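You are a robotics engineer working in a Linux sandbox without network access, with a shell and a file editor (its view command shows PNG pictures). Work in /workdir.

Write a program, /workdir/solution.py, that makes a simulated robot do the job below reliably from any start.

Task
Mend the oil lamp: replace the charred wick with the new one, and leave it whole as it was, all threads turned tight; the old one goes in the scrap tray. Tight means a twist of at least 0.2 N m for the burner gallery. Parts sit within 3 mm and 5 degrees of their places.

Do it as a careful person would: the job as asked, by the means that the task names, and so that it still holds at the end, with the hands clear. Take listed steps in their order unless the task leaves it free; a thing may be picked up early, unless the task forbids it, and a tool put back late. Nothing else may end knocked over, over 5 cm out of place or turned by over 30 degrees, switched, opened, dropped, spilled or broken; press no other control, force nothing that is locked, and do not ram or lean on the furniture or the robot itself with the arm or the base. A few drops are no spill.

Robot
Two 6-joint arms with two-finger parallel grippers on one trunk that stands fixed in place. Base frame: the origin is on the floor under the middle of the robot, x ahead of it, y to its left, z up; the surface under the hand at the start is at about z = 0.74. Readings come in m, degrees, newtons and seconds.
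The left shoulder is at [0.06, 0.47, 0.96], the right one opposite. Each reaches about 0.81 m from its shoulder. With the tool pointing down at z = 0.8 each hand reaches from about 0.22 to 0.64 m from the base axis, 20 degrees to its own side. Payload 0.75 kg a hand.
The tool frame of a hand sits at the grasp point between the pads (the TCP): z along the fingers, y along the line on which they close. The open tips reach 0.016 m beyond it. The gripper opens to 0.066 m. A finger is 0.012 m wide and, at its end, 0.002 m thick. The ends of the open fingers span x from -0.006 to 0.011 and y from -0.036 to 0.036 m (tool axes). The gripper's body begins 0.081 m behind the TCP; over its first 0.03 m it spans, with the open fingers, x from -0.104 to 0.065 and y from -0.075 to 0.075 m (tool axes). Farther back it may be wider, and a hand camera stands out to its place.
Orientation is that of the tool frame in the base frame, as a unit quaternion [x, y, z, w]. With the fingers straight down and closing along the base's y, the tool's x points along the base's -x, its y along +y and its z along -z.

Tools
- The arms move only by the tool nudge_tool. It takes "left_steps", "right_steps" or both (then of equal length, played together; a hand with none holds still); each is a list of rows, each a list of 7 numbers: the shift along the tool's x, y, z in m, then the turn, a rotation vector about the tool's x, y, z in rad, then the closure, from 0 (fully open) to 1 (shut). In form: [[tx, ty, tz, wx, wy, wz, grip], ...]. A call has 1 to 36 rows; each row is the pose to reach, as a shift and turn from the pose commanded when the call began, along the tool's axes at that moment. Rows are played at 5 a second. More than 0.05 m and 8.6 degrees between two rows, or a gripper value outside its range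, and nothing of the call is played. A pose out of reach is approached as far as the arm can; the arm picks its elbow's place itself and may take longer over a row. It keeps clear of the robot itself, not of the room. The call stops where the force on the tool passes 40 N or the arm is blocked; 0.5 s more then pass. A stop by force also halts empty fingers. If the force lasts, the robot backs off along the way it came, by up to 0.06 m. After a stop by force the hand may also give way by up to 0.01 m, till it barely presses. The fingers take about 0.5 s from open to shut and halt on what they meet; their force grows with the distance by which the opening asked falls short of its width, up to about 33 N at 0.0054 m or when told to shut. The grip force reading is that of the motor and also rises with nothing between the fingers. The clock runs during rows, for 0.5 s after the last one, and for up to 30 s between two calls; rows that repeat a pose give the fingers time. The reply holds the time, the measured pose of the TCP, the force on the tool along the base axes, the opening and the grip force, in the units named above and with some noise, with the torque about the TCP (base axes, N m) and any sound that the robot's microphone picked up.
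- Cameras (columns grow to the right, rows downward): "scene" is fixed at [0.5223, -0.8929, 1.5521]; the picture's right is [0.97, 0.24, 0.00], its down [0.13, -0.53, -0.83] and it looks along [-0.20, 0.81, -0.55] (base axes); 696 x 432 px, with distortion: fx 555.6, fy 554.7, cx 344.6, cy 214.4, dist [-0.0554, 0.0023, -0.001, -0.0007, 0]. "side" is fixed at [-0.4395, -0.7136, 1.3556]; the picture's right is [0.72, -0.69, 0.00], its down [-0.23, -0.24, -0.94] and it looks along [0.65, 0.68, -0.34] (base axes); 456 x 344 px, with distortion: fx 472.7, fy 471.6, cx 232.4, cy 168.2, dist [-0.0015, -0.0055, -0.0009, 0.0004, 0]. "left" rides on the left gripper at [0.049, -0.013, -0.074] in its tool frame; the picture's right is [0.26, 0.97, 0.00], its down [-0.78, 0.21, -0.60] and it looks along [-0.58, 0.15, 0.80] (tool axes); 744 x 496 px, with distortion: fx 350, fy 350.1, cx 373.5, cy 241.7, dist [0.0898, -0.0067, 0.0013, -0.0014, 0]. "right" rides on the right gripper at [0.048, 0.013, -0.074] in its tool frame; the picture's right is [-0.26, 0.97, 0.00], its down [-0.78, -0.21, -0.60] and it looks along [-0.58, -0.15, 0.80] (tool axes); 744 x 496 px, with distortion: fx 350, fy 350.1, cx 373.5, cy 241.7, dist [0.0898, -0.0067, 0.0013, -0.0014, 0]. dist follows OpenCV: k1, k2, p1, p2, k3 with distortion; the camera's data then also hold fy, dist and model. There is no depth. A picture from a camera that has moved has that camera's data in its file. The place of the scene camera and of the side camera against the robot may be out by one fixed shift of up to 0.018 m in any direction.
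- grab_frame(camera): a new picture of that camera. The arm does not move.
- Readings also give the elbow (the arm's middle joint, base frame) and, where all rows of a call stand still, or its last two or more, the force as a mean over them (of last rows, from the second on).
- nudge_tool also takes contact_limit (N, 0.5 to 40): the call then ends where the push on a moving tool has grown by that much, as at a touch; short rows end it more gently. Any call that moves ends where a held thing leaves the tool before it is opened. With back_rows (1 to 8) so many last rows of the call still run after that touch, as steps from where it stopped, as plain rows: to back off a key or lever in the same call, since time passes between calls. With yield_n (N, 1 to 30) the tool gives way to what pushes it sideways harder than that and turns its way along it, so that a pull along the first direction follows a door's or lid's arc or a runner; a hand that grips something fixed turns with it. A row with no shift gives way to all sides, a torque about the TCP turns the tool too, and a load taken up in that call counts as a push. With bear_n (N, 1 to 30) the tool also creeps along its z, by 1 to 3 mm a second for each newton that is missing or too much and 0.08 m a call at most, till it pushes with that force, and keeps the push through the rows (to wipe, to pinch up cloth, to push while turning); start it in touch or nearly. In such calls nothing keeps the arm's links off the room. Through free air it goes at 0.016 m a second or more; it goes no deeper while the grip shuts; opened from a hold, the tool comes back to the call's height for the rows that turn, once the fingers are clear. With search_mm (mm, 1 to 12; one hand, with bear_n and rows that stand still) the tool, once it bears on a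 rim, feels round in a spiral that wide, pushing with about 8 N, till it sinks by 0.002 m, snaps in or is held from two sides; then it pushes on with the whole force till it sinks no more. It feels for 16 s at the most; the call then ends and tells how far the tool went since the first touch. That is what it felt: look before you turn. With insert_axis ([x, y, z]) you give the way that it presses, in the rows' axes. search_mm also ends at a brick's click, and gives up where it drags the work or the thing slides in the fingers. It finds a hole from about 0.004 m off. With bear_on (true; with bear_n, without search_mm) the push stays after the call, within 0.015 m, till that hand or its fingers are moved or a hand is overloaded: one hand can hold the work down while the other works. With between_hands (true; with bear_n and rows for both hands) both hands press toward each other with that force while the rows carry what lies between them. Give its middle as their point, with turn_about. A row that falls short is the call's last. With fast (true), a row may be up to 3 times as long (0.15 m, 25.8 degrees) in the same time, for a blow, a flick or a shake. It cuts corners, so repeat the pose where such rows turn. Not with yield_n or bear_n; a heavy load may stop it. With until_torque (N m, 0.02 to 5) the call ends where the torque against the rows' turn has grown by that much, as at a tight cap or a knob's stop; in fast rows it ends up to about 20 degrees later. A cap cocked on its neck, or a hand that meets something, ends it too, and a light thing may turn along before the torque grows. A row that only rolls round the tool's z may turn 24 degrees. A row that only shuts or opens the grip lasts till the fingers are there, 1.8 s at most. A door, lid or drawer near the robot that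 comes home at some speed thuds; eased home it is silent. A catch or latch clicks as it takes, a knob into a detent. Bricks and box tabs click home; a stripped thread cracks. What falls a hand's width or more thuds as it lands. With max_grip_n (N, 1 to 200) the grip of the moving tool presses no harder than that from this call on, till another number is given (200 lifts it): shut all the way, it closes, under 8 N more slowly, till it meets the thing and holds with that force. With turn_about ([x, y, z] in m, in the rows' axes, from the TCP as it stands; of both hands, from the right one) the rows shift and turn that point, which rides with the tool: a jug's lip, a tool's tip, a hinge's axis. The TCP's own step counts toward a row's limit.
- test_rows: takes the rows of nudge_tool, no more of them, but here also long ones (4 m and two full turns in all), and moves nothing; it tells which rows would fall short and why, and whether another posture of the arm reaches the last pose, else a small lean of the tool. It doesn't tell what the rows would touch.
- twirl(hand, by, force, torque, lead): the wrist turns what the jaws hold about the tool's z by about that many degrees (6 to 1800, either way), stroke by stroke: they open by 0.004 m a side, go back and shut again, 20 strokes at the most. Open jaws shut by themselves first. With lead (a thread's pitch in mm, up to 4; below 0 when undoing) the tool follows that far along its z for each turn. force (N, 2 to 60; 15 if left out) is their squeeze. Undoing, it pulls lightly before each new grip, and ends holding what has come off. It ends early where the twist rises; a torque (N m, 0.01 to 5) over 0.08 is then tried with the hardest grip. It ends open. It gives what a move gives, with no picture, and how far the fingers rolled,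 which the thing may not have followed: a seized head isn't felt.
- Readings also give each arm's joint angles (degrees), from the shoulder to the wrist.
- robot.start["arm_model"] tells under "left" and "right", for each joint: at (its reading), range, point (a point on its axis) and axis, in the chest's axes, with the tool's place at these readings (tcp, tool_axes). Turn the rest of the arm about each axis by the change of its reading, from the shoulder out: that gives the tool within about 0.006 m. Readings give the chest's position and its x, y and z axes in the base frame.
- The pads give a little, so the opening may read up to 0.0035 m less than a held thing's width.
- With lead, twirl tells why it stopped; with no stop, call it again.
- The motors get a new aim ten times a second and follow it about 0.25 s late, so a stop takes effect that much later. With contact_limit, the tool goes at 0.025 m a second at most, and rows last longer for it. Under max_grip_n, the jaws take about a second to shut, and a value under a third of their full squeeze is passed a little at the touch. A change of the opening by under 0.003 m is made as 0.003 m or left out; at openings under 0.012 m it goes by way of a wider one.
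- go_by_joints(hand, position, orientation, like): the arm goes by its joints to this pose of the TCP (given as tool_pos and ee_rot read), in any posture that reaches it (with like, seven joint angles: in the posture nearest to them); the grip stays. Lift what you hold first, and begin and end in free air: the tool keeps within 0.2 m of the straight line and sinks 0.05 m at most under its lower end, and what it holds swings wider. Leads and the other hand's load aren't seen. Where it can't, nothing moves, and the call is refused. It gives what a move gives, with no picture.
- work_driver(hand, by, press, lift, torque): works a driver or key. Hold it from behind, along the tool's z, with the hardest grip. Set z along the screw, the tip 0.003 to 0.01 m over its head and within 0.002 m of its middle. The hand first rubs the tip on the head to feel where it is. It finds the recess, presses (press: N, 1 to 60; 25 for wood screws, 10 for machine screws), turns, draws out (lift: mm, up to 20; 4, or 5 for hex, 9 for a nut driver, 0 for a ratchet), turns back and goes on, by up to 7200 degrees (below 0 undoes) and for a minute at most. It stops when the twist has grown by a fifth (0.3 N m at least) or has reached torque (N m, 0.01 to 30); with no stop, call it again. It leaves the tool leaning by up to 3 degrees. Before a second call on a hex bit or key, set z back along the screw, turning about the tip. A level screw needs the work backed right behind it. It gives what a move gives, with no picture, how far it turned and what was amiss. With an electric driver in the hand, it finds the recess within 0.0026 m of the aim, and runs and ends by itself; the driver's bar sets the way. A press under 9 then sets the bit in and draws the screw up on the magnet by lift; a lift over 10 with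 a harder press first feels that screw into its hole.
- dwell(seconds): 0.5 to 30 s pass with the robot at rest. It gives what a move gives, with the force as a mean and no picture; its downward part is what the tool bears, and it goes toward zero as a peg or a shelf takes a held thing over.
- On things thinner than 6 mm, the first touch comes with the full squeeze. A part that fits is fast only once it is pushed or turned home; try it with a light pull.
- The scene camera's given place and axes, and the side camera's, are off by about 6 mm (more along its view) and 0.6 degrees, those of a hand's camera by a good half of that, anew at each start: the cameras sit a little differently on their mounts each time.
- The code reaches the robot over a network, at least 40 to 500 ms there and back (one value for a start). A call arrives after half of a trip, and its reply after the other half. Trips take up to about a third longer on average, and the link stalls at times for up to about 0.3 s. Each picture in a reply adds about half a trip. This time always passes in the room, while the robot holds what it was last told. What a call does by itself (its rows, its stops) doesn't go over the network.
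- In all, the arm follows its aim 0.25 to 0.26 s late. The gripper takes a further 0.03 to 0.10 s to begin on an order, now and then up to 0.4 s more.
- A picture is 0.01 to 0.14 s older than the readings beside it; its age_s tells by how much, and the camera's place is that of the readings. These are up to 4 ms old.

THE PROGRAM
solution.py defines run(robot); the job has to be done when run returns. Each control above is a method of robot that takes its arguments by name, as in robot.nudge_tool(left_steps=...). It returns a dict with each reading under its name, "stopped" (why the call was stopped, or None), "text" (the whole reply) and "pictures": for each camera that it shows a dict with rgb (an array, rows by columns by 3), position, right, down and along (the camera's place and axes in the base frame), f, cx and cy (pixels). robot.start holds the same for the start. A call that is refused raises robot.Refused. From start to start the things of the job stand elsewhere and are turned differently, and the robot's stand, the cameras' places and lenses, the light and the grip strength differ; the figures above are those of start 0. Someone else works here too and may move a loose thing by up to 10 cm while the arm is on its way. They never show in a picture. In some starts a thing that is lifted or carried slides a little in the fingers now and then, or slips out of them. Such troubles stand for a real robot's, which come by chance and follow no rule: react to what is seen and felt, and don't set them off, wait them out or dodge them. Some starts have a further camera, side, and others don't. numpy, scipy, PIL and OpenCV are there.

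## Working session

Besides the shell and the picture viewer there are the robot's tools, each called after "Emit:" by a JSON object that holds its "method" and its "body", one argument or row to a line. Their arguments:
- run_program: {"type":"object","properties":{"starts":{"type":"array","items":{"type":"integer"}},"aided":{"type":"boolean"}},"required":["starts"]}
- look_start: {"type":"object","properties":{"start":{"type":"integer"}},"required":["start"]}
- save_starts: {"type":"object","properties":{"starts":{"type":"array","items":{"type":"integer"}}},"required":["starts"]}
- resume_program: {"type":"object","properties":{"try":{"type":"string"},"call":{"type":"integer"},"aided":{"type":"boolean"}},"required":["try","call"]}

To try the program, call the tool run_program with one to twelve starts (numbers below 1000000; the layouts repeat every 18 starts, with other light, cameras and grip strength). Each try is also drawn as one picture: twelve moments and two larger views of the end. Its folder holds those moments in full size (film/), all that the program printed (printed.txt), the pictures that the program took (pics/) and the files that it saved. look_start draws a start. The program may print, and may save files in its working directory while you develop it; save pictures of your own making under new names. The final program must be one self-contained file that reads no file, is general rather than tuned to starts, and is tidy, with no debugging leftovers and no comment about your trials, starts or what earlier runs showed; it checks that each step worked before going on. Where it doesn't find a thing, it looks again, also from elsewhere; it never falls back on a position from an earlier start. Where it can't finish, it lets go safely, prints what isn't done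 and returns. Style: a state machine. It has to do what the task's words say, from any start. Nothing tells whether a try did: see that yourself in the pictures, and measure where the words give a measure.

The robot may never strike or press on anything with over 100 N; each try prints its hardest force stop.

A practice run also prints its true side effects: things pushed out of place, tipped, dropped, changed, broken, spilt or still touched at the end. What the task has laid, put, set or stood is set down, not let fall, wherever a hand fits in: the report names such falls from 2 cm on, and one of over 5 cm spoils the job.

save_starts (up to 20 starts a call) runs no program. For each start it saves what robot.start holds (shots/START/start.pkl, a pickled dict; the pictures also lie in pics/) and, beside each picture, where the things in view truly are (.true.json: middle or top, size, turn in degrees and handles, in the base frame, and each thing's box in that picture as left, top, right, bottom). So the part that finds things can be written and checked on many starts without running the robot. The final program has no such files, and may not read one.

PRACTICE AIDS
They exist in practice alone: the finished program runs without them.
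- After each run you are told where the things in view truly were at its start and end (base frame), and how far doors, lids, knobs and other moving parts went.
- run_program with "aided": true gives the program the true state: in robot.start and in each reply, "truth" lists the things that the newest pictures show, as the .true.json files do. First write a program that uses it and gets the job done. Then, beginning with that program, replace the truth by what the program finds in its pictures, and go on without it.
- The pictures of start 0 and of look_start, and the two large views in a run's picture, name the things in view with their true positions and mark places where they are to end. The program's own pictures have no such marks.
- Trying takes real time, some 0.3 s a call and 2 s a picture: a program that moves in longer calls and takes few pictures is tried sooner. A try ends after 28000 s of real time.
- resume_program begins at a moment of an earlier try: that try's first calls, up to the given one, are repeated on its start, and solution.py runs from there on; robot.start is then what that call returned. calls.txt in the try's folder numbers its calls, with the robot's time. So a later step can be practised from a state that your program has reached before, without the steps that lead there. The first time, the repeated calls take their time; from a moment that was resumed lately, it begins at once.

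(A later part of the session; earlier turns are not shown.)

```bash
cd /workdir && ls && cat build.sh && wc -l src/*.py dev/*.py && cat src/a_geom.py
```

```text
build.sh
dev
ls_true.py
old
pics
runs
shots
solution.py
src
start0
#!/bin/bash
cd /workdir
cat src/*.py "$@" > solution.py
if [ $# -gt 0 ]; then
  sed -i 's/^        agreed = (all(np.sum/        self.last = [(np.sum(agree \& kind), np.sum(kind)) for kind in (is_mat, ~is_mat)], change @ prior_info @ change, change\n&/' solution.py
fi
python3 -m py_compile solution.py && rm -rf __pycache__
   277 src/a_geom.py
   332 src/b_vision.py
   280 src/c_arm.py
   330 src/d_bench.py
   484 src/e_job.py
    53 dev/base.py
    18 dev/crops.py
    18 dev/e1.py
    36 dev/e2.py
    16 dev/e3.py
    17 dev/e4.py
    56 dev/e5.py
    50 dev/fit_finger.py
    40 dev/fit_lamp.py
    33 dev/fitparts.py
    85 dev/hook.py
    26 dev/lags.py
    34 dev/lib.py
    13 dev/mont.py
    20 dev/plan.py
    10 dev/plan2.py
    20 dev/rect.py
    34 dev/replay.py
     8 dev/shots.py
    13 dev/show.py
    11 dev/slides.py
    22 dev/stats.py
     3 dev/sub.py
   112 dev/vis.py
    13 dev/x1.py
    15 dev/x2.py
    25 dev/x3.py
    22 dev/x4.py
  2526 total
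"""Mend the oil lamp: take it apart, swap the charred wick for the new one, put it together."""
from collections import Counter
from enum import Enum, auto
from functools import cached_property

import cv2
import numpy as np
from scipy.linalg import block_diag
from scipy.spatial import cKDTree
from scipy.spatial.transform import Rotation

MM = 0.001
DEG = np.pi / 180
UP = np.array([0.0, 0.0, 1.0])
TABLE_Z = 0.74
MAT_Z = TABLE_Z + 12 * MM
MAT_HALF = np.array([142.0, 322.0]) * MM      # the blue mat inside the board's wooden border
TRAY_SIZE = np.array([90.0, 110.0]) * MM
TRAY_FLOOR = 4 * MM
THREAD_LENGTH, PITCH = 4 * MM, 2 * MM         # of the burner gallery
BACKDROP_HEIGHT = 0.26                        # of the leaflet, which leans away behind the board
STAND_CORNER = np.array([0.195, 0.845])       # the upper front edge of the robot's own stand: x, z


class Trouble(Exception):
    """A step did not work."""


# ---------------------------------------------------------------- geometry

def rot(vector):
    return cv2.Rodrigues(np.asarray(vector, float))[0]


def rotvec(matrix):
    return Rotation.from_matrix(matrix).as_rotvec()


def unit(v):
    return v / (np.linalg.norm(v, axis=-1, keepdims=True) + 1e-12)


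def lattice(*axes):
    return np.stack(np.meshgrid(*axes, indexing="ij"), -1).reshape(-1, len(axes))


def bearing(vector):
    return np.arctan2(vector[1], vector[0])


def ahead(heading):
    return np.array([np.cos(heading), np.sin(heading), 0.0])


def wrapped(angle):
    return (angle + np.pi) % (2 * np.pi) - np.pi


def apart(a, b):
    """The level distance between places."""
    return np.linalg.norm((a - b)[..., :2], axis=-1)


def tilted(heading, tilt):
    """The axes of a part that faces along heading, with its top tilted that way."""
    return rot(UP * heading) @ rot([0, tilt, 0])


class Pose:
    def __init__(self, p=(0, 0, 0), R=None):
        self.p = np.array(p, float)
        self.R = np.eye(3) if R is None else np.array(R, float)

    def __matmul__(self, other):
        return Pose(self.p + self.R @ other.p, self.R @ other.R)

    def inv(self):
        return Pose(-self.R.T @ self.p, self.R.T)

    def apply(self, points):
        return points @ self.R.T + self.p

    def shifted(self, shift):
        return Pose(self.p + shift, self.R)

    def raised(self, height):
        return self.shifted(UP * height)

    def plus(self, step):
        """Shifted by step[:3] and turned about its own origin by step[3:]."""
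        return Pose(self.p + step[:3], rot(step[3:]) @ self.R)

    def minus(self, other):
        return np.r_[self.p - other.p, rotvec(self.R @ other.R.T)]

    def turned_about(self, point, turn):
        R = rot(turn)
        return Pose(point + R @ (self.p - point), R @ self.R)

    @property
    def tilt(self):
        return np.arccos(np.clip(self.R[2, 2], -1, 1))

    @property
    def upright(self):
        return self.tilt < 5 * DEG

    @property
    def heading(self):
        return bearing(self.R[:, 1]) - np.pi / 2

    def facing(self, heading):
        """The pose of a turned part when it is spun about its own axis to face along heading."""
        tilt = np.arctan2(self.R[:, 2] @ ahead(heading), self.R[2, 2])
        return Pose(self.p, tilted(heading, 0.0 if self.upright else tilt))


def tool_down(heading, lean=0.0):
    """Tool axes with the camera looking along heading and the fingers leaning that way."""
    return tilted(heading, -lean) @ np.diag([-1.0, 1.0, -1.0])


class Edges:
    """Points on visible edges, with the direction along the edge and the outward one."""

    def __init__(self, at, along, out):
        self.at, self.along, self.out = at, along, out

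    def __len__(self):
        return len(self.at)

    def __getitem__(self, keep):
        return Edges(self.at[keep], self.along[keep], self.out[keep])

    @staticmethod
    def join(sets):
        return Edges(*(np.vstack([getattr(e, k) for e in sets]) for k in ("at", "along", "out")))

    def placed(self, pose):
        return Edges(pose.apply(self.at), self.along @ pose.R.T, self.out @ pose.R.T)


def line_edges(start, end, out, step):
    start, end = np.array(start, float), np.array(end, float)
    count = int(np.linalg.norm(end - start) / step)
    return Edges(np.linspace(start, end, count + 2)[1:-1], np.tile(unit(end - start), (count, 1)),
                 np.tile(np.array(out, float), (count, 1)))


def swept(flat, angles):
    """Points or directions given as (radius, height), turned round the z axis."""
    flat = np.broadcast_to(flat, (len(angles), 2))
    return np.c_[flat[:, 0] * np.cos(angles), flat[:, 0] * np.sin(angles), flat[:, 1]]


def circle_edges(radius, height, step):
    angles = np.linspace(0, 2 * np.pi, int(2 * np.pi * radius / step), endpoint=False)
    return Edges(swept([radius, height], angles), swept([1, 0], angles + np.pi / 2), swept([1, 0], angles))


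class Shape:
    """A turned part. Its profile lists (radius, height) in mm, anticlockwise round the material.

    Its edges in a picture are the rims, given like the profile, and the outline of the sides listed."""
    CELL = 0.1 * MM

    def __init__(self, profile, rims=(), sides=(), clear=False):
        self.profile, self.rims, self.sides = np.array(profile, float) * MM, np.array(rims, float) * MM, sides
        self.radius, self.height = self.profile.max(0)
        cells = np.round(self.profile / self.CELL).astype(np.int32) + [0, 10]
        cells[self.profile[:, 0] == 0, 0] = -10
        solid = np.zeros((cells[:, 1].max() + 10, cells[:, 0].max() + 10), np.uint8)
        self.solid = solid if clear else cv2.erode(cv2.fillPoly(solid, [cells], 1), np.ones((3, 3)))
        self.lying = min(np.arange(60, 120, 0.2) * DEG,
                         key=lambda tilt: self.foot_height(tilt) + self.height / 2 * np.cos(tilt))

    def foot_height(self, tilt):
        """How far the middle of its foot is above its lowest point."""
        return np.max(self.profile @ [abs(np.sin(tilt)), -np.cos(tilt)])

    def resting(self, place, heading=0.0, tilt=0.0):
        """Its pose when it touches a level surface, so tilted, with its middle over this place."""
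        return Pose(place + UP * self.foot_height(tilt) - ahead(heading) * np.sin(tilt) * self.height / 2,
                    tilted(heading, tilt))

    def hides(self, points, eye):
        """Which points the part hides from the eye, both given in the part's own frame."""
        ray, to_middle = unit(eye - points), UP * self.height / 2 - points
        middle = np.sum(to_middle * ray, 1)
        bound = np.hypot(self.radius, self.height / 2)
        near = np.sum(to_middle ** 2, 1) - middle ** 2 < bound ** 2
        points, ray, middle = points[near], ray[near], middle[near]
        first = np.maximum(middle - bound, 0.7 * MM)
        reach = first[:, None] + np.maximum(middle + bound - first, 0)[:, None] * np.linspace(0, 1, 80) ** 1.4
        way = points[:, None] + ray[:, None] * reach[..., None]
        row = np.clip(way[..., 2] / self.CELL + 10.5, 0, self.solid.shape[0] - 1).astype(int)
        col = np.minimum(np.hypot(way[..., 0], way[..., 1]) / self.CELL + 0.5, self.solid.shape[1] - 1).astype(int)
        near[near] = self.solid[row, col].any(1)
        return near

    def edges(self, eye, step):
        found = [circle_edges(radius, height, step) for radius, height in self.rims]
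        along = unit(np.roll(self.profile, -1, 0) - self.profile)
        normal = np.c_[along[:, 1], -along[:, 0]]
        for i in self.sides:
            start, end = self.profile[i], self.profile[i + 1]
            flat = start + along[i] * np.arange(step / 2, np.linalg.norm(end - start), step)[:, None]
            cosine = (flat[:, 0] + normal[i, 1] * (flat[:, 1] - eye[2]) / normal[i, 0]) / np.hypot(*eye[:2])
            flat, spread = flat[abs(cosine) < 1], np.arccos(cosine[abs(cosine) < 1])
            for angles in (bearing(eye) + spread, bearing(eye) - spread):
                found.append(Edges(swept(flat, angles), swept(along[i], angles), swept(normal[i], angles)))
            if i - 1 in self.sides and along[i] @ normal[i - 1] < 0:
                rim = circle_edges(*start, step)
                before, after = (rim.out * n[0] + UP * n[1] for n in (normal[i - 1], normal[i]))
                facing = [np.sum(n * (eye - rim.at), 1) > 0 for n in (before, after)]
                found.append(Edges(rim.at, rim.along, before + after)[facing[0] != facing[1]])
        edges = Edges.join(found)
        return edges[~self.hides(edges.at, eye)]


LAMP = Shape([(0, 3.4), (54.6, 3.4), (54.6, 4.2), (36, 18), (44, 23), (54.7, 39.4), (55.8, 41.7), (56.3, 44.3),
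              (56.2, 47), (55.4, 49.5), (50.8, 59.3), (49.6, 61.2), (47.9, 62.6), (45.8, 63.6), (23, 70.2),
              (22, 92), (10.6, 92), (10.6, 128), (0, 128)], rims=[(54.6, 3.4)], sides=range(1, 14))
CENTRE_TUBE = Shape([(9.5, 0), (10.6, 0), (10.6, 36), (9.5, 36)], rims=[(9.5, 36), (10.6, 36)])
WICK = Shape([(11.6, 0), (20, 0), (20, 3), (14.3, 3), (14.3, 40), (11.6, 40)],
             rims=[(14.3, 40), (11.6, 40), (20, 3)], sides=[3])
TUBE = Shape([(15.3, 0), (21, 0), (21, 2), (17, 2), (17, 31), (15.3, 31)],
             rims=[(17, 31), (15.3, 31), (21, 2), (15.3, 0)], sides=[3])
SPREADER = Shape([(0, 0), (7.3, 0), (8.5, 14), (10.5, 14), (10.5, 30.5), (16, 30.5), (16, 32.5), (0, 32.5)],
                 rims=[(16, 32.5), (16, 30.5), (7.3, 0)], sides=[1, 3])
GALLERY = Shape([(22.5, 0), (28.5, 0), (28.5, 30), (26.5, 30), (26.5, 17), (18.5, 17), (18.5, 13), (22.5, 13)],
                rims=[(18.5, 17), (18.5, 13), (26.5, 17)])
CHIMNEY = Shape([(0, 0), (25, 0), (25.4, 12), (27.6, 24), (28.7, 34), (29, 42), (28.6, 49), (27.2, 56), (21.2, 80),
                 (19.5, 89), (18.5, 102), (18, 140), (0, 140)], rims=[(18, 140), (16.1, 140)], sides=range(1, 11), clear=True)


def mat_edges(step):
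    """Where the wooden border meets the mat, in the mat's frame; outward is away from the wood."""
    corners = np.c_[MAT_HALF * [[-1, -1], [1, -1], [1, 1], [-1, 1]], np.zeros(4)]
    return Edges.join([line_edges(a, b, np.cross(UP, unit(b - a)), step)
                       for a, b in zip(corners, np.roll(corners, -1, 0))])


def finger_corners(gap, side, length):
    """A finger's outline in the tool frame: up the far edge, across the tip, back along the near edge."""
    far = np.array([-1.8 * MM, side * gap / 2, 16.4 * MM])
    near = far + [9.75 * MM, 0, 0]
    outer = near + [0, side * 2.45 * MM, 0]
    return np.array([far + length * np.array([-0.357, side * 0.098, -1]), far, near, outer,
                     outer + length * np.array([0.207, side * 0.415, -1])])


def finger_edges(gap, length):
    sets = []
    for side in (-1, 1):
        c = finger_corners(gap, side, length)
        sets += [line_edges(c[0], c[1], (-1, -side, 0), 1.5 * MM), line_edges(c[1], c[2], (0, -side, 0.3), 0.7 * MM),
                 line_edges(c[3], c[4], (1, 0, 0), 1.5 * MM)]
    return Edges.join(sets)


def box_points(*spans):
    return lattice(*(np.linspace(a, b, int(abs(b - a) / step) + 2) for (a, b), step in zip(spans, (20, 20, 60)))) * MM


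GRIPPER_BODY = np.vstack([box_points((-30, 30), (-75, 75), (-81, -111)),        # the fingers' rail
                          box_points((45, 72), (-30, 30), (-64, -95)),          # the camera
                          box_points((-110, -55), (-28, 28), (-100, -145)),     # the bracket opposite
                          box_points((-40, 39), (-39, 40), (-140, -240))])      # the wrist


def gripper_hull(gap):
    """Points on the outside of the fingers and of the rest of the gripper, in the tool frame."""
    fingers = [np.linspace(c[i], c[j], 7) for c in (finger_corners(gap, side, 70 * MM) for side in (-1, 1))
               for i, j in ((1, 0), (3, 4))]
    carriages = lattice([-25, 0, 25], gap / 2 / MM + np.array([0, 17, 35]), [-52]) * MM
    return np.vstack(fingers + [carriages, carriages * [1, -1, 1], GRIPPER_BODY])
```

```bash
cd /workdir && cat src/b_vision.py
```

```text
# ---------------------------------------------------------------- pictures

def sample(image, uv):
    flat = uv.reshape(-1, 2).astype(np.float32)
    padded = np.resize(flat, (len(flat) // 1024 + 1, 1024, 2))
    values = cv2.remap(image, padded, None, cv2.INTER_LINEAR, borderMode=cv2.BORDER_REPLICATE)
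    return values.reshape((-1,) + image.shape[2:])[:len(flat)].reshape(uv.shape[:-1] + image.shape[2:])


def warmth(rgb):
    """High on brass and wood, below zero on the blue mat."""
    return (rgb[..., 0] - rgb[..., 2]) / (rgb.sum(-1) + 30)


def redness(rgb):
    return (rgb[..., 0] - 2 * rgb[..., 1] + rgb[..., 2]) / (rgb.sum(-1) + 30)


def like_brass(rgb):
    return (warmth(rgb) > 0.13) & (redness(rgb) < 0.33 * warmth(rgb))


def like_mat(rgb):
    return (warmth(rgb) < -0.035) & (rgb.sum(-1) > 130) & (rgb.sum(-1) < 420)


def like_tray(rgb):
    return (redness(rgb) > 0.09) & (redness(rgb) > 0.6 * warmth(rgb))


def white_balance(rgb):
    """The gain of each colour that makes the picture's palest parts a neutral light grey."""
    pixels = rgb.reshape(-1, 3).astype(np.float32)
    return 200 / np.median(pixels[pixels.min(1) >= np.percentile(pixels.min(1), 88)], 0)


def edge_field(rgb, blur=0):
    """Each pixel's edge as a vector at twice its angle, of length near 1 for any clear edge."""
    soft = np.sqrt(rgb + 5)
    soft = cv2.GaussianBlur(soft, (0, 0), blur) if blur else soft
    gx, gy = cv2.Sobel(soft, cv2.CV_32F, 1, 0) / 8, cv2.Sobel(soft, cv2.CV_32F, 0, 1) / 8
    size = np.sqrt((gx * gx + gy * gy).sum(2))
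    knee = 0.15 / (1 + blur)
    return np.stack([(gx * gx - gy * gy).sum(2), 2 * (gx * gy).sum(2)], -1) / (size * (size + knee) + 1e-6)[..., None]


def stated_pose(data):
    axes = np.array([data["right"], data["down"], data["along"]]).T
    return Pose(data["position"], Rotation.from_matrix(axes).as_matrix())


class Picture:
    """One picture of a hand's camera. Its pose and the tool's are set by the hand that took it."""

    def __init__(self, data, gain):
        self.rgb = cv2.GaussianBlur((data["rgb"] * gain).astype(np.float32), (0, 0), 0.6)
        self.focal = np.array([data["f"], data.get("fy", data["f"])])
        self.centre = np.array([data["cx"], data["cy"]])
        self.dist = np.array(data.get("dist", np.zeros(5)), float)
        self.size = np.array(self.rgb.shape[1::-1])
        self.pose = self.tool = self.q = None
        self.gap = 0.0
        self.fitted = False
        self.fields = {}
        self.fingers = np.zeros(self.rgb.shape[:2], np.float32)

    def project(self, points, camera=None):
        camera = camera or self.pose
        local = (points - camera.p) @ camera.R
        depth = np.maximum(local[..., 2], 1e-3)
        x, y = local[..., 0] / depth, local[..., 1] / depth
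        k1, k2, p1, p2, k3 = self.dist
        r2 = np.minimum(x * x + y * y, 3.0)
        grow = 1 + r2 * (k1 + r2 * (k2 + r2 * k3))
        uv = np.stack([x * grow + 2 * p1 * x * y + p2 * (r2 + 2 * x * x),
                       y * grow + 2 * p2 * x * y + p1 * (r2 + 2 * y * y)], -1)
        return np.clip(uv, -20, 20) * self.focal + self.centre

    def rays(self, uv):
        K = np.array([[self.focal[0], 0, self.centre[0]], [0, self.focal[1], self.centre[1]], [0, 0, 1]])
        xy = cv2.undistortPoints(np.array(uv, float).reshape(-1, 1, 2), K, self.dist).reshape(-1, 2)
        return np.c_[xy, np.ones(len(xy))] @ self.pose.R.T

    def on_level(self, uv, z):
        rays = self.rays(uv)
        return self.pose.p + rays * ((z - self.pose.p[2]) / np.minimum(rays[:, 2], -1e-3))[:, None]

    def inside(self, uv):
        return np.all((uv > 3) & (uv < self.size - 4), -1)

    def mask_fingers(self, mount, gap):
        self.gap = gap
        mask = np.zeros(self.fingers.shape, np.uint8)
        for side in (-1, 1):
            corners = finger_corners(gap, side, 68 * MM)
            rim = np.vstack([np.linspace(a, b, 12) for a, b in zip(corners, np.roll(corners, -1, 0))])
            cv2.fillConvexPoly(mask, cv2.convexHull(self.project(rim, mount).astype(np.int32)), 1)
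        self.fingers = cv2.dilate(mask, np.ones((9, 9))).astype(np.float32)

    def shows(self, points):
        """Which points lie in the picture and are not behind a finger."""
        uv = self.project(points)
        between = abs((points - self.tool.p) @ self.tool.R[:, 1]) < self.gap / 2 - 0.3 * MM
        return self.inside(uv) & (between | (sample(self.fingers, uv) < 0.5))

    def top_view(self, z, cell):
        """The picture laid onto a level of the work area: the cells' places, colours, and which are in view."""
        x, y = np.arange(0.1, 0.7, cell), np.arange(-0.45, 0.65, cell)
        places = lattice(x, y, [z]).reshape(len(x), len(y), 3)
        uv = self.project(places)
        return places, sample(self.rgb, uv), self.inside(uv) & (sample(self.fingers, uv) < 0.5)

    def frame(self, edges, camera=None):
        """The edges' pixels and outward normals."""
        uv = self.project(edges.at, camera)
        along = self.project(edges.at + 1e-4 * edges.along, camera) - uv
        normal = unit(np.c_[along[:, 1], -along[:, 0]])
        outward = np.sum(normal * (self.project(edges.at + 1e-4 * edges.out, camera) - uv), 1)
        return uv, np.where(outward[:, None] < 0, -normal, normal)

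    def snap(self, uv, normal, spread, kind):
        """How far along each normal the likeliest edge of this kind lies, and whether there is one."""
        reach = np.ceil(1.5 * spread + 0.5) + 2
        steps = np.arange(-reach, reach + 0.1, 0.5)
        colours = sample(self.rgb, uv[:, None] + normal[:, None] * steps[:, None])
        inner, outer, steps = colours[:, :-8], colours[:, 8:], steps[4:-4]
        slope = np.linalg.norm(colours[:, 5:-3] - colours[:, 3:-5], axis=2)
        fit = np.clip(slope / (1.2 if kind == "any" else 2.5) - 1, 0, 1)
        if kind == "warm":
            fit *= np.clip((warmth(inner) - warmth(outer)) / 0.12 - 0.5, 0, 1) * ~like_tray(inner)
        elif kind == "dark":
            fit *= (inner.mean(2) < 75) & (outer.mean(2) > inner.mean(2) + 6)
        peak = np.zeros(slope.shape, bool)
        peak[:, 1:-1] = (slope[:, 1:-1] >= slope[:, :-2]) & (slope[:, 1:-1] > slope[:, 2:])
        score = fit * peak * np.sqrt(slope) * np.exp(-0.5 * (steps / spread) ** 2)
        rows, best = np.arange(len(uv)), np.clip(score.argmax(1), 1, len(steps) - 2)
        a, b, c = slope[rows, best - 1], slope[rows, best], slope[rows, best + 1]
        offset = steps[best] + np.clip(0.25 * (a - c) / np.minimum(a - 2 * b + c, -1e-6), -0.5, 0.5)
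        return offset, score[rows, best] > 0.3

    def support(self, uv, normal, blur=0):
        """From 1 where the picture has an edge across the normal to -1 where it has one along it."""
        if blur not in self.fields:
            self.fields[blur] = edge_field(self.rgb, blur)
        field = sample(self.fields[blur], uv)
        return field[..., 0] * (normal[..., 0] ** 2 - normal[..., 1] ** 2) + field[..., 1] * 2 * normal.prod(-1)

    @cached_property
    def warm_edges(self):
        """All pixels where brass or wood borders on the mat, with their normals."""
        smooth = cv2.GaussianBlur(warmth(self.rgb), (0, 0), 0.8)
        gx, gy = cv2.Sobel(smooth, cv2.CV_32F, 1, 0), cv2.Sobel(smooth, cv2.CV_32F, 0, 1)
        v, u = np.nonzero(cv2.Canny((gx * 1250).astype(np.int16), (gy * 1250).astype(np.int16), 150, 300,
                                    L2gradient=True) * (self.fingers == 0))
        uv, normal = np.c_[u, v].astype(float), -unit(np.c_[gx[v, u], gy[v, u]])
        inner, outer = sample(self.rgb, uv - 1.5 * normal), sample(self.rgb, uv + 4 * normal)
        keep = (like_mat(outer) & (warmth(inner) > warmth(outer) + 0.13) & (warmth(inner) > 0.06)
                & (redness(inner) < 0.33 * warmth(inner)))
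        return uv[keep], normal[keep]


def pose_jacobian(picture, points, normal, pivot, camera=None):
    """Pixels along the normals per shift of the points and per turn about the pivot."""
    uv = picture.project(points, camera)
    shift = np.stack([np.sum((picture.project(points + d, camera) - uv) * normal, 1) for d in np.eye(3) * 1e-5], 1)
    return np.c_[shift, np.cross(points - pivot, shift)] / 1e-5


def robust_step(jacobian, offset, weight, state, prior_info, scale):
    """One reweighted Gauss-Newton step on a state with a zero-mean prior; gives the step and the information."""
    step = np.zeros(len(state))
    for _ in range(3):
        w = weight / (1 + ((offset - jacobian @ step) / scale) ** 2)
        info = jacobian.T @ (jacobian * w[:, None]) + prior_info
        step = np.linalg.solve(info, jacobian.T @ (w * offset) - prior_info @ state)
    return step, info


def fit_mount(picture, mount, gap):
    """The camera's true place on the hand, from the outline of the fingers."""
    edges = finger_edges(gap, 12 * MM)
    uv, normal = picture.frame(edges, mount)
    grid = np.arange(-12, 12.1, 0.75) * MM
    shifts = lattice(grid, grid, grid)
    moved = picture.project(edges.at[::2] - shifts[:, None], mount)
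    light = np.log(picture.rgb.mean(2) + 10)
    contrast = sample(light, moved + 3 * normal[::2]) - sample(light, moved - 3 * normal[::2])
    state = np.r_[shifts[np.clip(contrast, -0.4, 0.4).sum(1).argmax()], np.zeros(3)]
    prior = np.diag(np.repeat([5 * MM, 0.3 * DEG], 3) ** -2.0)
    edges = finger_edges(gap, 30 * MM)
    for spread in (5, 3, 2, 1, 1):
        camera = mount.plus(state)
        uv, normal = picture.frame(edges, camera)
        offset, found = picture.snap(uv, normal, spread, "dark")
        jacobian = -pose_jacobian(picture, edges.at, normal, camera.p, camera)
        state += robust_step(jacobian, offset, found * 1.0, state, prior, 0.4 * spread)[0]
    return mount.plus(state), np.mean(found & (abs(offset) < 0.8))


def match_site(picture, mat, lamp, hidden, spread, rough):
    """Match the edges of the mat and the lamp to those of the picture, at most about spread pixels away.

    Gives, for each match: the pixels that it moves for a change of the camera's pose (6 numbers), the mat's
    (x, y, turn) and the lamp's (x, y); the pixels that it is off; its weight; and whether it is the mat's."""
    eye = picture.pose.p - lamp.p
    outline = LAMP.edges(eye, 1.5 * MM)
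    beside = outline.at + 1.5 * MM * unit(outline.out) - eye
    against_mat = ~LAMP.hides(eye - beside * eye[2] / np.minimum(beside[:, 2:], -MM), eye)
    outline = outline[against_mat & (apart(outline.at, 0) > 42 * MM)].placed(lamp)
    border = mat_edges(4 * MM).placed(mat)
    edges = Edges.join([outline, border[~LAMP.hides(border.at - lamp.p, eye)]])
    keep = picture.shows(edges.at) & ~hidden(edges.at, picture.pose.p)
    edges, is_mat = edges[keep], (np.arange(len(edges)) >= len(outline))[keep]
    uv, normal = picture.frame(edges)
    moves = pose_jacobian(picture, edges.at, normal, picture.pose.p)
    of_mat = np.c_[moves[:, :2], np.cross(edges.at - mat.p, moves[:, :3])[:, 2]]
    jacobian = np.c_[-moves, of_mat * is_mat[:, None], moves[:, :2] * ~is_mat[:, None]]
    if rough and len(uv) and len(picture.warm_edges[0]):
        seen, seen_normal = picture.warm_edges
        stretch = 3 * spread + 10
        distance, k = cKDTree(np.c_[uv, stretch * normal]).query(np.c_[seen, stretch * seen_normal])
        weight = 0.5 / spread ** 2 / (1 + (distance / (spread + 3)) ** 2) ** 2
        return jacobian[k], np.sum((seen - uv[k]) * normal[k], 1), weight, is_mat[k]
    offset, found = picture.snap(uv, normal, spread, "warm")
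    return jacobian, offset, found * np.where(is_mat, 1.0, 0.5), is_mat


def visible_edges(picture, shape, pose, hidden, step):
    edges = shape.edges(pose.inv().apply(picture.pose.p), step).placed(pose)
    return edges[picture.shows(edges.at) & ~hidden(edges.at, picture.pose.p)]


def fit_part(picture, shape, guess, slack, tilt, hidden):
    """Fit a part's pose to its edges; slack (along the base axes) and tilt tell how far off the guess may be.

    Gives the pose and the share of its edge points that the picture bears out."""
    top = Pose(UP * shape.rims[0, 1])
    start, state = guess @ top, np.zeros(6)
    spreads = np.r_[slack, tilt, tilt, 1e-4]
    pixel = np.linalg.norm(start.p - picture.pose.p) / picture.focal[0]
    units = np.repeat([pixel, 2 * pixel / shape.height], 3)

    def edges_at(state, step):
        return visible_edges(picture, shape, start.plus(state) @ top.inv(), hidden, step * pixel)

    def scan(state, reach, blur):
        """The best state on a grid round this one; with no turn in the grid, by the part's upper end alone."""
        edges, centre = edges_at(state, 7), start.p + state[:3]
        edges = edges if reach[3] else edges[edges.at[:, 2] > centre[2] - 45 * MM]
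        if len(edges) < 12:
            return state
        counts = np.minimum(np.round(reach / (units * (1 + blur))), 12)
        steps = lattice(*(np.arange(-n, n + 1) / max(n, 1) for n in counts)) * reach
        moved = edges.at + steps[:, None, :3] + np.cross(steps[:, None, 3:], edges.at - centre)
        score = picture.support(picture.project(moved), picture.frame(edges)[1], blur).mean(1)
        return state + steps[np.argmax(score - 0.006 * np.sum(((state + steps) / spreads) ** 2, 1))]

    shifts, turns = 2.5 * spreads * [1, 1, 1, 0, 0, 0], 2.5 * spreads * [0, 0, 0, 1, 1, 0]
    state = scan(scan(state, shifts, 1.2), np.minimum(shifts, 3 * units), 0)
    state = scan(state, turns, 0.6)
    for spread in (3, 2, 1.5, 1, 1):
        edges = edges_at(state, 3)
        if len(edges) < 20:
            return guess, 0.0
        uv, normal = picture.frame(edges)
        offset, found = picture.snap(uv, normal, spread, "any")
        jacobian = pose_jacobian(picture, edges.at, normal, start.p + state[:3])
        state = state + robust_step(jacobian, offset, found * 1.0, state, np.diag(spreads ** -2.0), 0.4 * spread)[0]
    agree = found & (abs(offset) < 0.9) & (picture.support(uv + normal * offset[:, None], normal) > 0.25)
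    return start.plus(state) @ top.inv(), float(agree.mean())


def correlate(image, kernel):
    return cv2.filter2D(image.astype(np.float32), -1, kernel.astype(np.float32), borderType=cv2.BORDER_CONSTANT)


def polar_kernel(radius, cell):
    """The radius and the angle of each cell in a square round the origin."""
    side = np.arange(-np.ceil(radius / cell), np.ceil(radius / cell) + 1) * cell
    return np.hypot(side, side[:, None]), np.arctan2(side[:, None], side)


def find_mat(pictures):
    """Roughly where the mat lies: the place of its outline that holds most of its colour and least of the table's."""
    cell, blue, white = 4 * MM, False, False
    for picture in pictures:
        places, colours, seen = picture.top_view(MAT_Z, cell)
        blue, white = blue | seen & like_mat(colours), white | seen & (colours.min(-1) > 150)
    score = correlate(blue - 0.5 * white, np.ones(np.round(2 * MAT_HALF / cell).astype(int))) * cell ** 2
    return Pose(places[score > score.max() - 1e-4].mean(0)) if score.max() > 0.02 else None


def on_mat(mat, places, margin=0.0):
    return np.all(abs(mat.inv().apply(places)[..., :2]) < MAT_HALF - margin, -1)


def find_lamp(picture, mat):
    """Roughly where the lamp stands: a brass disc of its size on the mat."""
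    cell = 3 * MM
    places, colours, seen = picture.top_view(MAT_Z + 45 * MM, cell)
    radius, _ = polar_kernel(85 * MM, cell)
    disc, ring = radius < 48 * MM, (radius > 66 * MM) & (radius < 85 * MM)
    brass = correlate(seen & like_brass(colours), disc / disc.sum())
    score = (brass + 0.6 * correlate(seen & like_mat(colours), ring / ring.sum())) * (brass > 0.5) * on_mat(mat, places)
    return Pose(places.reshape(-1, 3)[score.argmax()] - UP * 45 * MM) if score.max() > 0.85 else None


def find_tray(picture):
    """The middle of the red tray, if enough of it is in view to tell."""
    places, colours, seen = picture.top_view(MAT_Z + 14 * MM, 2 * MM)
    red = cv2.morphologyEx((seen & like_tray(colours)).astype(np.uint8), cv2.MORPH_OPEN, np.ones((3, 3)))
    for outline in sorted(cv2.findContours(red, cv2.RETR_EXTERNAL, cv2.CHAIN_APPROX_NONE)[0], key=len)[::-1]:
        (col, row), sides, _ = cv2.minAreaRect(outline)
        if np.all(abs(np.sort(sides) * 2 * MM - TRAY_SIZE) < 13 * MM):
            return Pose(places[int(round(row)), int(round(col))] - UP * 14 * MM)
    return None


def ring_places(picture, shape, foot_z, allowed, count=4):
    """The allowed places where the picture best shows the rims of such a part, standing upright."""
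    cell, score = 1 * MM, 0
    radius, angle = polar_kernel(shape.radius + 3 * MM, cell)
    for height in np.unique(shape.rims[:, 1]):
        places, colours, seen = picture.top_view(foot_z + height, cell)
        field = edge_field(colours, 0.8) * seen[..., None]
        ring = sum(np.exp(-0.5 * ((radius - r) / cell) ** 2) for r, h in shape.rims if h == height)
        ring /= ring.sum() * (1 if height == shape.rims[0, 1] else 2)
        score += correlate(field[..., 0], ring * np.cos(2 * angle)) + correlate(field[..., 1], ring * np.sin(2 * angle))
    peaks = (score == cv2.dilate(score, np.ones((15, 15)))) & (score > 0.1)
    feet, score = places[peaks] * [1, 1, 0] + UP * foot_z, score[peaks]
    return [foot for foot in feet[np.argsort(-score)] if allowed(foot)][:count]
```

```bash
cd /workdir && cat src/c_arm.py
```

```text
# ---------------------------------------------------------------- arms

class Chain:
    """An arm's kinematics as its motors see it; angles in radians."""
    MASSES = np.array([0, 0, 0.7, 0.35, 0.3, 0.65])     # kg, lumped at the joints

    def __init__(self, start, name):
        model, chest = start["arm_model"][name], np.array(start["chest position"])
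        self.used = [i for i, axis in enumerate(model["axis"]) if np.linalg.norm(axis) > 0.5]
        self.rest = np.radians(model["at"])[self.used]
        self.limits = np.radians(model["range"])[self.used]
        self.axes = unit(np.array(model["axis"])[self.used])
        self.points = np.array(model["point"])[self.used] + chest
        self.tool = Pose(model["tcp"] + chest, Rotation.from_matrix(np.array(model["tool_axes"]).T).as_matrix())
        self.shoulder = self.points[1]

    def links(self, q):
        """The tool's pose, and the axis and the place of each joint."""
        link, axes, points = Pose(), [], []
        for axis, point, angle in zip(self.axes, self.points, q - self.rest):
            axes.append(link.R @ axis)
            points.append(link.apply(point))
            turn = rot(axis * angle)
            link = link @ Pose(point - turn @ point, turn)
        return link @ self.tool, np.array(axes), np.array(points)

    def forward(self, q):
        """The tool's pose and the Jacobian at the TCP."""
        tool, axes, points = self.links(q)
        return tool, np.c_[np.cross(axes, tool.p - points), axes].T

    def weight(self, q):
        """The torque that the arm's own weight puts on each joint."""
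        _, axes, points = self.links(q)
        return np.array([np.cross(self.MASSES[j:] @ (points[j:] - points[j]), -9.81 * UP) @ axes[j] for j in range(6)])

    def inverse(self, pose, q):
        """The joint angles next to q that give the pose, or None."""
        scale = np.repeat([1.0, 0.2], 3)
        for _ in range(30):
            tool, jacobian = self.forward(q)
            error, jacobian = pose.minus(tool) * scale, jacobian * scale[:, None]
            if np.linalg.norm(error) < 2e-6:
                return q
            step = jacobian.T @ np.linalg.solve(jacobian @ jacobian.T + 2e-6 * np.eye(6), error)
            q = np.clip(q + step * min(1, 0.3 / abs(step).max()), *self.limits.T)
        return None


class Hand:
    """One arm with its gripper and camera. Its poses are the true ones, not those that the motors read.

    The error of the reading (joint zeros, the place of the arm's base, the camera's mount) is learnt from
    the pictures, and the joints' friction from every free move."""
    ERROR_SPREAD = np.r_[np.array([0.7, 0.7, 0.7, 2.5, 3, 3.5]) * DEG, np.array([3, 3, 15]) * MM,
                         np.array([0.6, 0.6, 0.3]) * DEG, [0.4 * MM] * 3, [0.2 * DEG] * 3]
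    ERROR_DRIFT = np.r_[[0.01 * DEG] * 6, [0.05 * MM] * 3, [0.005 * DEG] * 3, np.zeros(6)]
    LOCAL_SPREAD = np.repeat([0.3 * MM, 0.05 * DEG], 3)              # what that leaves unexplained at any one pose
    STIFFNESS = np.array([45.0, 265.0, 227.0, 78.0, 37.0, 10.4])     # N m per rad
    FRICTION = np.array([0.1, 0.5, 0.3, 0.05, 0.16, 0.05]) * DEG     # lag of a joint behind its command
    LOAD_FRICTION = np.array([0, 0.09, 0.02, 0, 0, 0]) * DEG         # more of it for each N m of weight
    SAG = np.array([0, 0.17, 0.13, 0, 0.2, 0]) * DEG                 # for each N m of weight
    SHOWN_FRICTION = np.array([0.2, 0.8, 0.8, 0.1, 0.1, 0.04])       # N m
    OPENING = 66 * MM

    def __init__(self, robot, name):
        self.robot, self.name = robot, name
        self.chain = Chain(robot.start, name)
        self.q = self.chain.rest.copy()
        self.reply = robot.start
        self.closure = 0.0
        self.error, self.local = np.zeros(18), np.zeros(6)
        self.lag_middle, self.lag_half = np.zeros(6), self.FRICTION.copy()
        self.command = self.q_command = None
        self.resync()
        data = robot.start["pictures"][name]
        self.gain = white_balance(data["rgb"])
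        self.stated_mount = self.chain.tool.inv() @ stated_pose(data)
        self.mount, self.mount_quality = fit_mount(Picture(data, self.gain), self.stated_mount, self.gap)

    # ----- where the hand truly is

    def base(self, error):
        return Pose(error[6:9]).shifted(self.chain.shoulder) @ Pose(R=rot(error[9:12])) @ Pose(-self.chain.shoulder)

    def tool_at(self, q, error, local):
        return (self.base(error) @ self.chain.forward(q + error[:6])[0]).plus(local)

    def camera_jacobian(self, q):
        """How the camera's pose changes with the arm's 18 errors and the 6 local ones."""
        poses = [self.tool_at(q, e[:18], e[18:]) @ self.mount.plus(e[12:18])
                 for e in np.r_[self.error, self.local] + 1e-6 * np.eye(25, 24)]
        return np.stack([pose.minus(poses[-1]) for pose in poses[:-1]], 1) / 1e-6

    @property
    def pose(self):
        return self.tool_at(self.q, self.error, self.local)

    @property
    def gap(self):
        return self.reply[self.name + "_finger_gap"]

    @property
    def wrench(self):
        force = self.reply.get(self.name + "_mean force", self.reply[self.name + "_ft_force"])
        return np.r_[force, self.reply[self.name + "_ft_torque"]]

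    @property
    def roll(self):
        """How far the wrist is turned from its middle, anticlockwise seen from above."""
        return self.q[5] * self.roll_sense

    @property
    def roll_sense(self):
        return np.sign(self.chain.forward(self.q)[1][5, 5])

    def azimuth(self, place):
        return bearing(place - self.chain.shoulder)

    def joints_for(self, pose, near=None):
        near = self.q if near is None else near
        q = self.chain.inverse(self.base(self.error).inv() @ pose.plus(-self.local), near + self.error[:6])
        return None if q is None else q - self.error[:6]

    def joints_along(self, poses, q):
        """The joint angles that lead on from q through the poses, or None if the arm cannot follow them."""
        way = [q]
        for pose in poses:
            way.append(self.joints_for(pose, way[-1]))
            if way[-1] is None or abs(way[-1] - way[-2]).max() > 40 * DEG:
                return None
        return way

    def reaches(self, pose, bend=22 * DEG):
        """Whether the pose can be held with the elbow still bent by that much and no joint at its end."""
        q = self.joints_for(pose, self.chain.rest)
        return (q is not None and q[2] > bend and abs(q[3]) < 80 * DEG and q[4] > 15 * DEG
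                and np.all((q > self.chain.limits[:, 0] + 4 * DEG) & (q < self.chain.limits[:, 1] - 4 * DEG)))

    def read(self, reply):
        """Take the joint angles from a reply, sharpened by its finer reading of the TCP's place."""
        self.reply = reply
        q = np.radians(reply[self.name + "_joint angles"])[self.chain.used]
        tool, jacobian = self.chain.forward(q)
        J = jacobian[:3]
        self.q = q + J.T @ np.linalg.solve(J @ J.T + 0.01 * np.eye(3), reply[self.name + "_tool_pos"] - tool.p)

    def snapshot(self):
        data = self.robot.grab_frame(camera=self.name)["pictures"][self.name]
        q = self.chain.inverse(stated_pose(data) @ self.stated_mount.inv(), self.q)
        self.q = self.q if q is None else q
        picture = Picture(data, self.gain)
        if self.mount_quality < 0.8 and self.closure == 0:
            self.mount, self.mount_quality = max((self.mount, self.mount_quality),
                                                 fit_mount(picture, self.stated_mount, self.gap), key=lambda f: f[1])
        picture.q = self.q
        picture.mask_fingers(self.mount.plus(self.error[12:18]), self.gap)
        self.place(picture)
        return picture

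    def place(self, picture):
        picture.tool = self.tool_at(picture.q, self.error, self.local)
        picture.pose = picture.tool @ self.mount.plus(self.error[12:18])

    # ----- motion

    def play(self, commands, **options):
        """Send commanded joint angles, one set a row; tells whether all were played."""
        while commands:
            batch, commands = commands[:36], commands[36:]
            poses = [self.chain.forward(q)[0] for q in batch]
            steps = [self.command.inv() @ pose for pose in poses]
            rows = [[*map(float, step.p), *map(float, rotvec(step.R)), float(self.closure)] for step in steps]
            self.read(self.robot.nudge_tool(**{self.name + "_steps": rows}, **options))
            self.command, self.q_command = poses[-1], batch[-1]
            if self.reply["stopped"]:
                self.resync()
                return False
        return True

    def resync(self):
        """At rest, and after a stop, the robot commands what bears the arm and the twist that it reads."""
        self.q_command = self.q - self.SAG * self.chain.weight(self.q)
        self.q_command[5] -= self.wrench[5] * self.roll_sense / self.STIFFNESS[5]
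        self.command = self.chain.forward(self.q_command)[0]

    def friction(self, q):
        """The middle and the half width of the band by which each joint lags behind its command."""
        weight = self.chain.weight(q)
        return self.lag_middle - self.SAG * weight, self.lag_half + self.LOAD_FRICTION * abs(weight)

    def follow(self, poses, push=0.0, hold=3, learn=True):
        """Go through the poses, a row each, leading every joint by its friction; push is a force to bear down with."""
        targets = self.joints_along(poses, self.q)
        if targets is None:
            raise Trouble("a pose is out of the %s arm's reach" % self.name)
        moving = abs(np.array(targets) - self.q).max(0) > 0.02 * DEG
        middle, half = self.friction(self.q)
        side = np.clip((self.q_command - self.q - middle) / half, -1, 1) * moving
        commands, run = [self.q_command], np.zeros(6)
        for before, q in zip(targets, targets[1:]):
            step = (q - before) * moving
            run = np.where(run * step < 0, step, run + step)
            side = np.clip(side + step / (0.04 * DEG), -1, 1)
            middle, half = self.friction(q)
            torque = -push * self.chain.forward(q)[1][2]
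            lead = middle + half * np.clip(side + 4 * torque / self.SHOWN_FRICTION, -1, 1) + torque / self.STIFFNESS
            commands += self.between(commands[-1], q + lead)
        if not self.play(commands[1:] + commands[-1:] * hold):
            raise Trouble("the %s arm was stopped: %s" % (self.name, self.reply["stopped"]))
        if learn and not push:
            miss = np.clip(targets[-1] - self.q, -0.8 * DEG, 0.8 * DEG) * (abs(run) > 0.1 * DEG)
            self.lag_middle = self.lag_middle + 0.2 * miss
            self.lag_half = np.clip(self.lag_half + 0.07 * miss * np.sign(run), 0.3 * self.FRICTION, 2 * self.FRICTION)

    def between(self, start, end):
        """The commands that lead from start to end without too long a row."""
        step = self.chain.forward(end)[0].minus(self.chain.forward(start)[0])
        count = int(max(np.linalg.norm(step[:3]) / 0.044, np.linalg.norm(step[3:]) / (8.2 * DEG))) + 1
        return list(np.linspace(start, end, count + 1)[1:])

    def move(self, *goals, speed=0.12, **options):
        """Go straight from goal to goal, starting and ending each leg gently."""
        poses, start = [], self.pose
        for goal in goals:
            step = goal.minus(start)
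            rows = max(np.linalg.norm(step[:3]) / (0.2 * speed), np.linalg.norm(step[3:]) / (7 * DEG))
            shares = np.linspace(0, 1, int(1.15 * rows) + 2)[1:]
            poses += [start.plus(step * (s - 0.08 * np.sin(2 * np.pi * s))) for s in shares]
            start = goal
        self.follow(poses, **options)

    def settle(self, goal, point=(0, 0, 0), within=0.4 * MM, tries=6):
        """Correct small misses until a point that rides with the tool is where it should be.

        What is right already is left alone, since every joint that moves comes to rest a little at random."""
        axes = rot(UP * self.azimuth(goal.p))
        for _ in range(tries):
            pose = self.pose
            place, turn = pose.apply(np.array(point)), goal.minus(pose)[3:]
            miss = (goal.apply(np.array(point)) - place) @ axes
            wrong = abs(miss) > [within, within, 1.5 * MM]
            askew = np.linalg.norm(turn[:2]) > 0.6 * DEG
            if not wrong.any() and not askew:
                return
            wrong[[0, 2]] = wrong[0] or wrong[2]
            self.follow([pose.turned_about(place, turn * askew).shifted(axes @ (miss * wrong))])

    def lower(self, goal, stride):
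        """Go down to the goal in short strides; tells whether something held the hand up."""
        start, learnt, usual = self.pose, (self.lag_middle, self.lag_half), 3 * MM
        step = goal.minus(start)
        for share in np.linspace(0, 1, int(abs(step[2]) / stride) + 2)[1:]:
            aim = start.plus(step * share)
            self.move(aim, speed=0.025, learn=stride > 5 * MM)
            lag = self.pose.p[2] - aim.p[2]
            if lag > usual + 7 * MM or self.wrench[2] > (4 if lag > usual + 3 * MM else 6.5):
                self.lag_middle, self.lag_half = learnt
                return True
            usual = np.clip(lag, 0, usual)
        return False

    def relax(self):
        """Stop pressing on whatever the hand touches."""
        self.follow([self.pose], hold=1, learn=False)

    def twist(self, angle, **options):
        """Turn the last joint alone, anticlockwise seen from above; tells whether it went all the way."""
        end = self.q_command + np.eye(6)[5] * angle * self.roll_sense
        return self.play(list(np.linspace(self.q_command, end, int(abs(angle) / (8.2 * DEG)) + 2)[1:]), **options)

    def shut(self):
        self.closure = 1.0
        self.play([self.q_command] * 6)

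    def open(self, gap=OPENING):
        self.closure = float(np.clip(1 - gap / self.OPENING, 0, 1))
        self.play([self.q_command] * 3)
```

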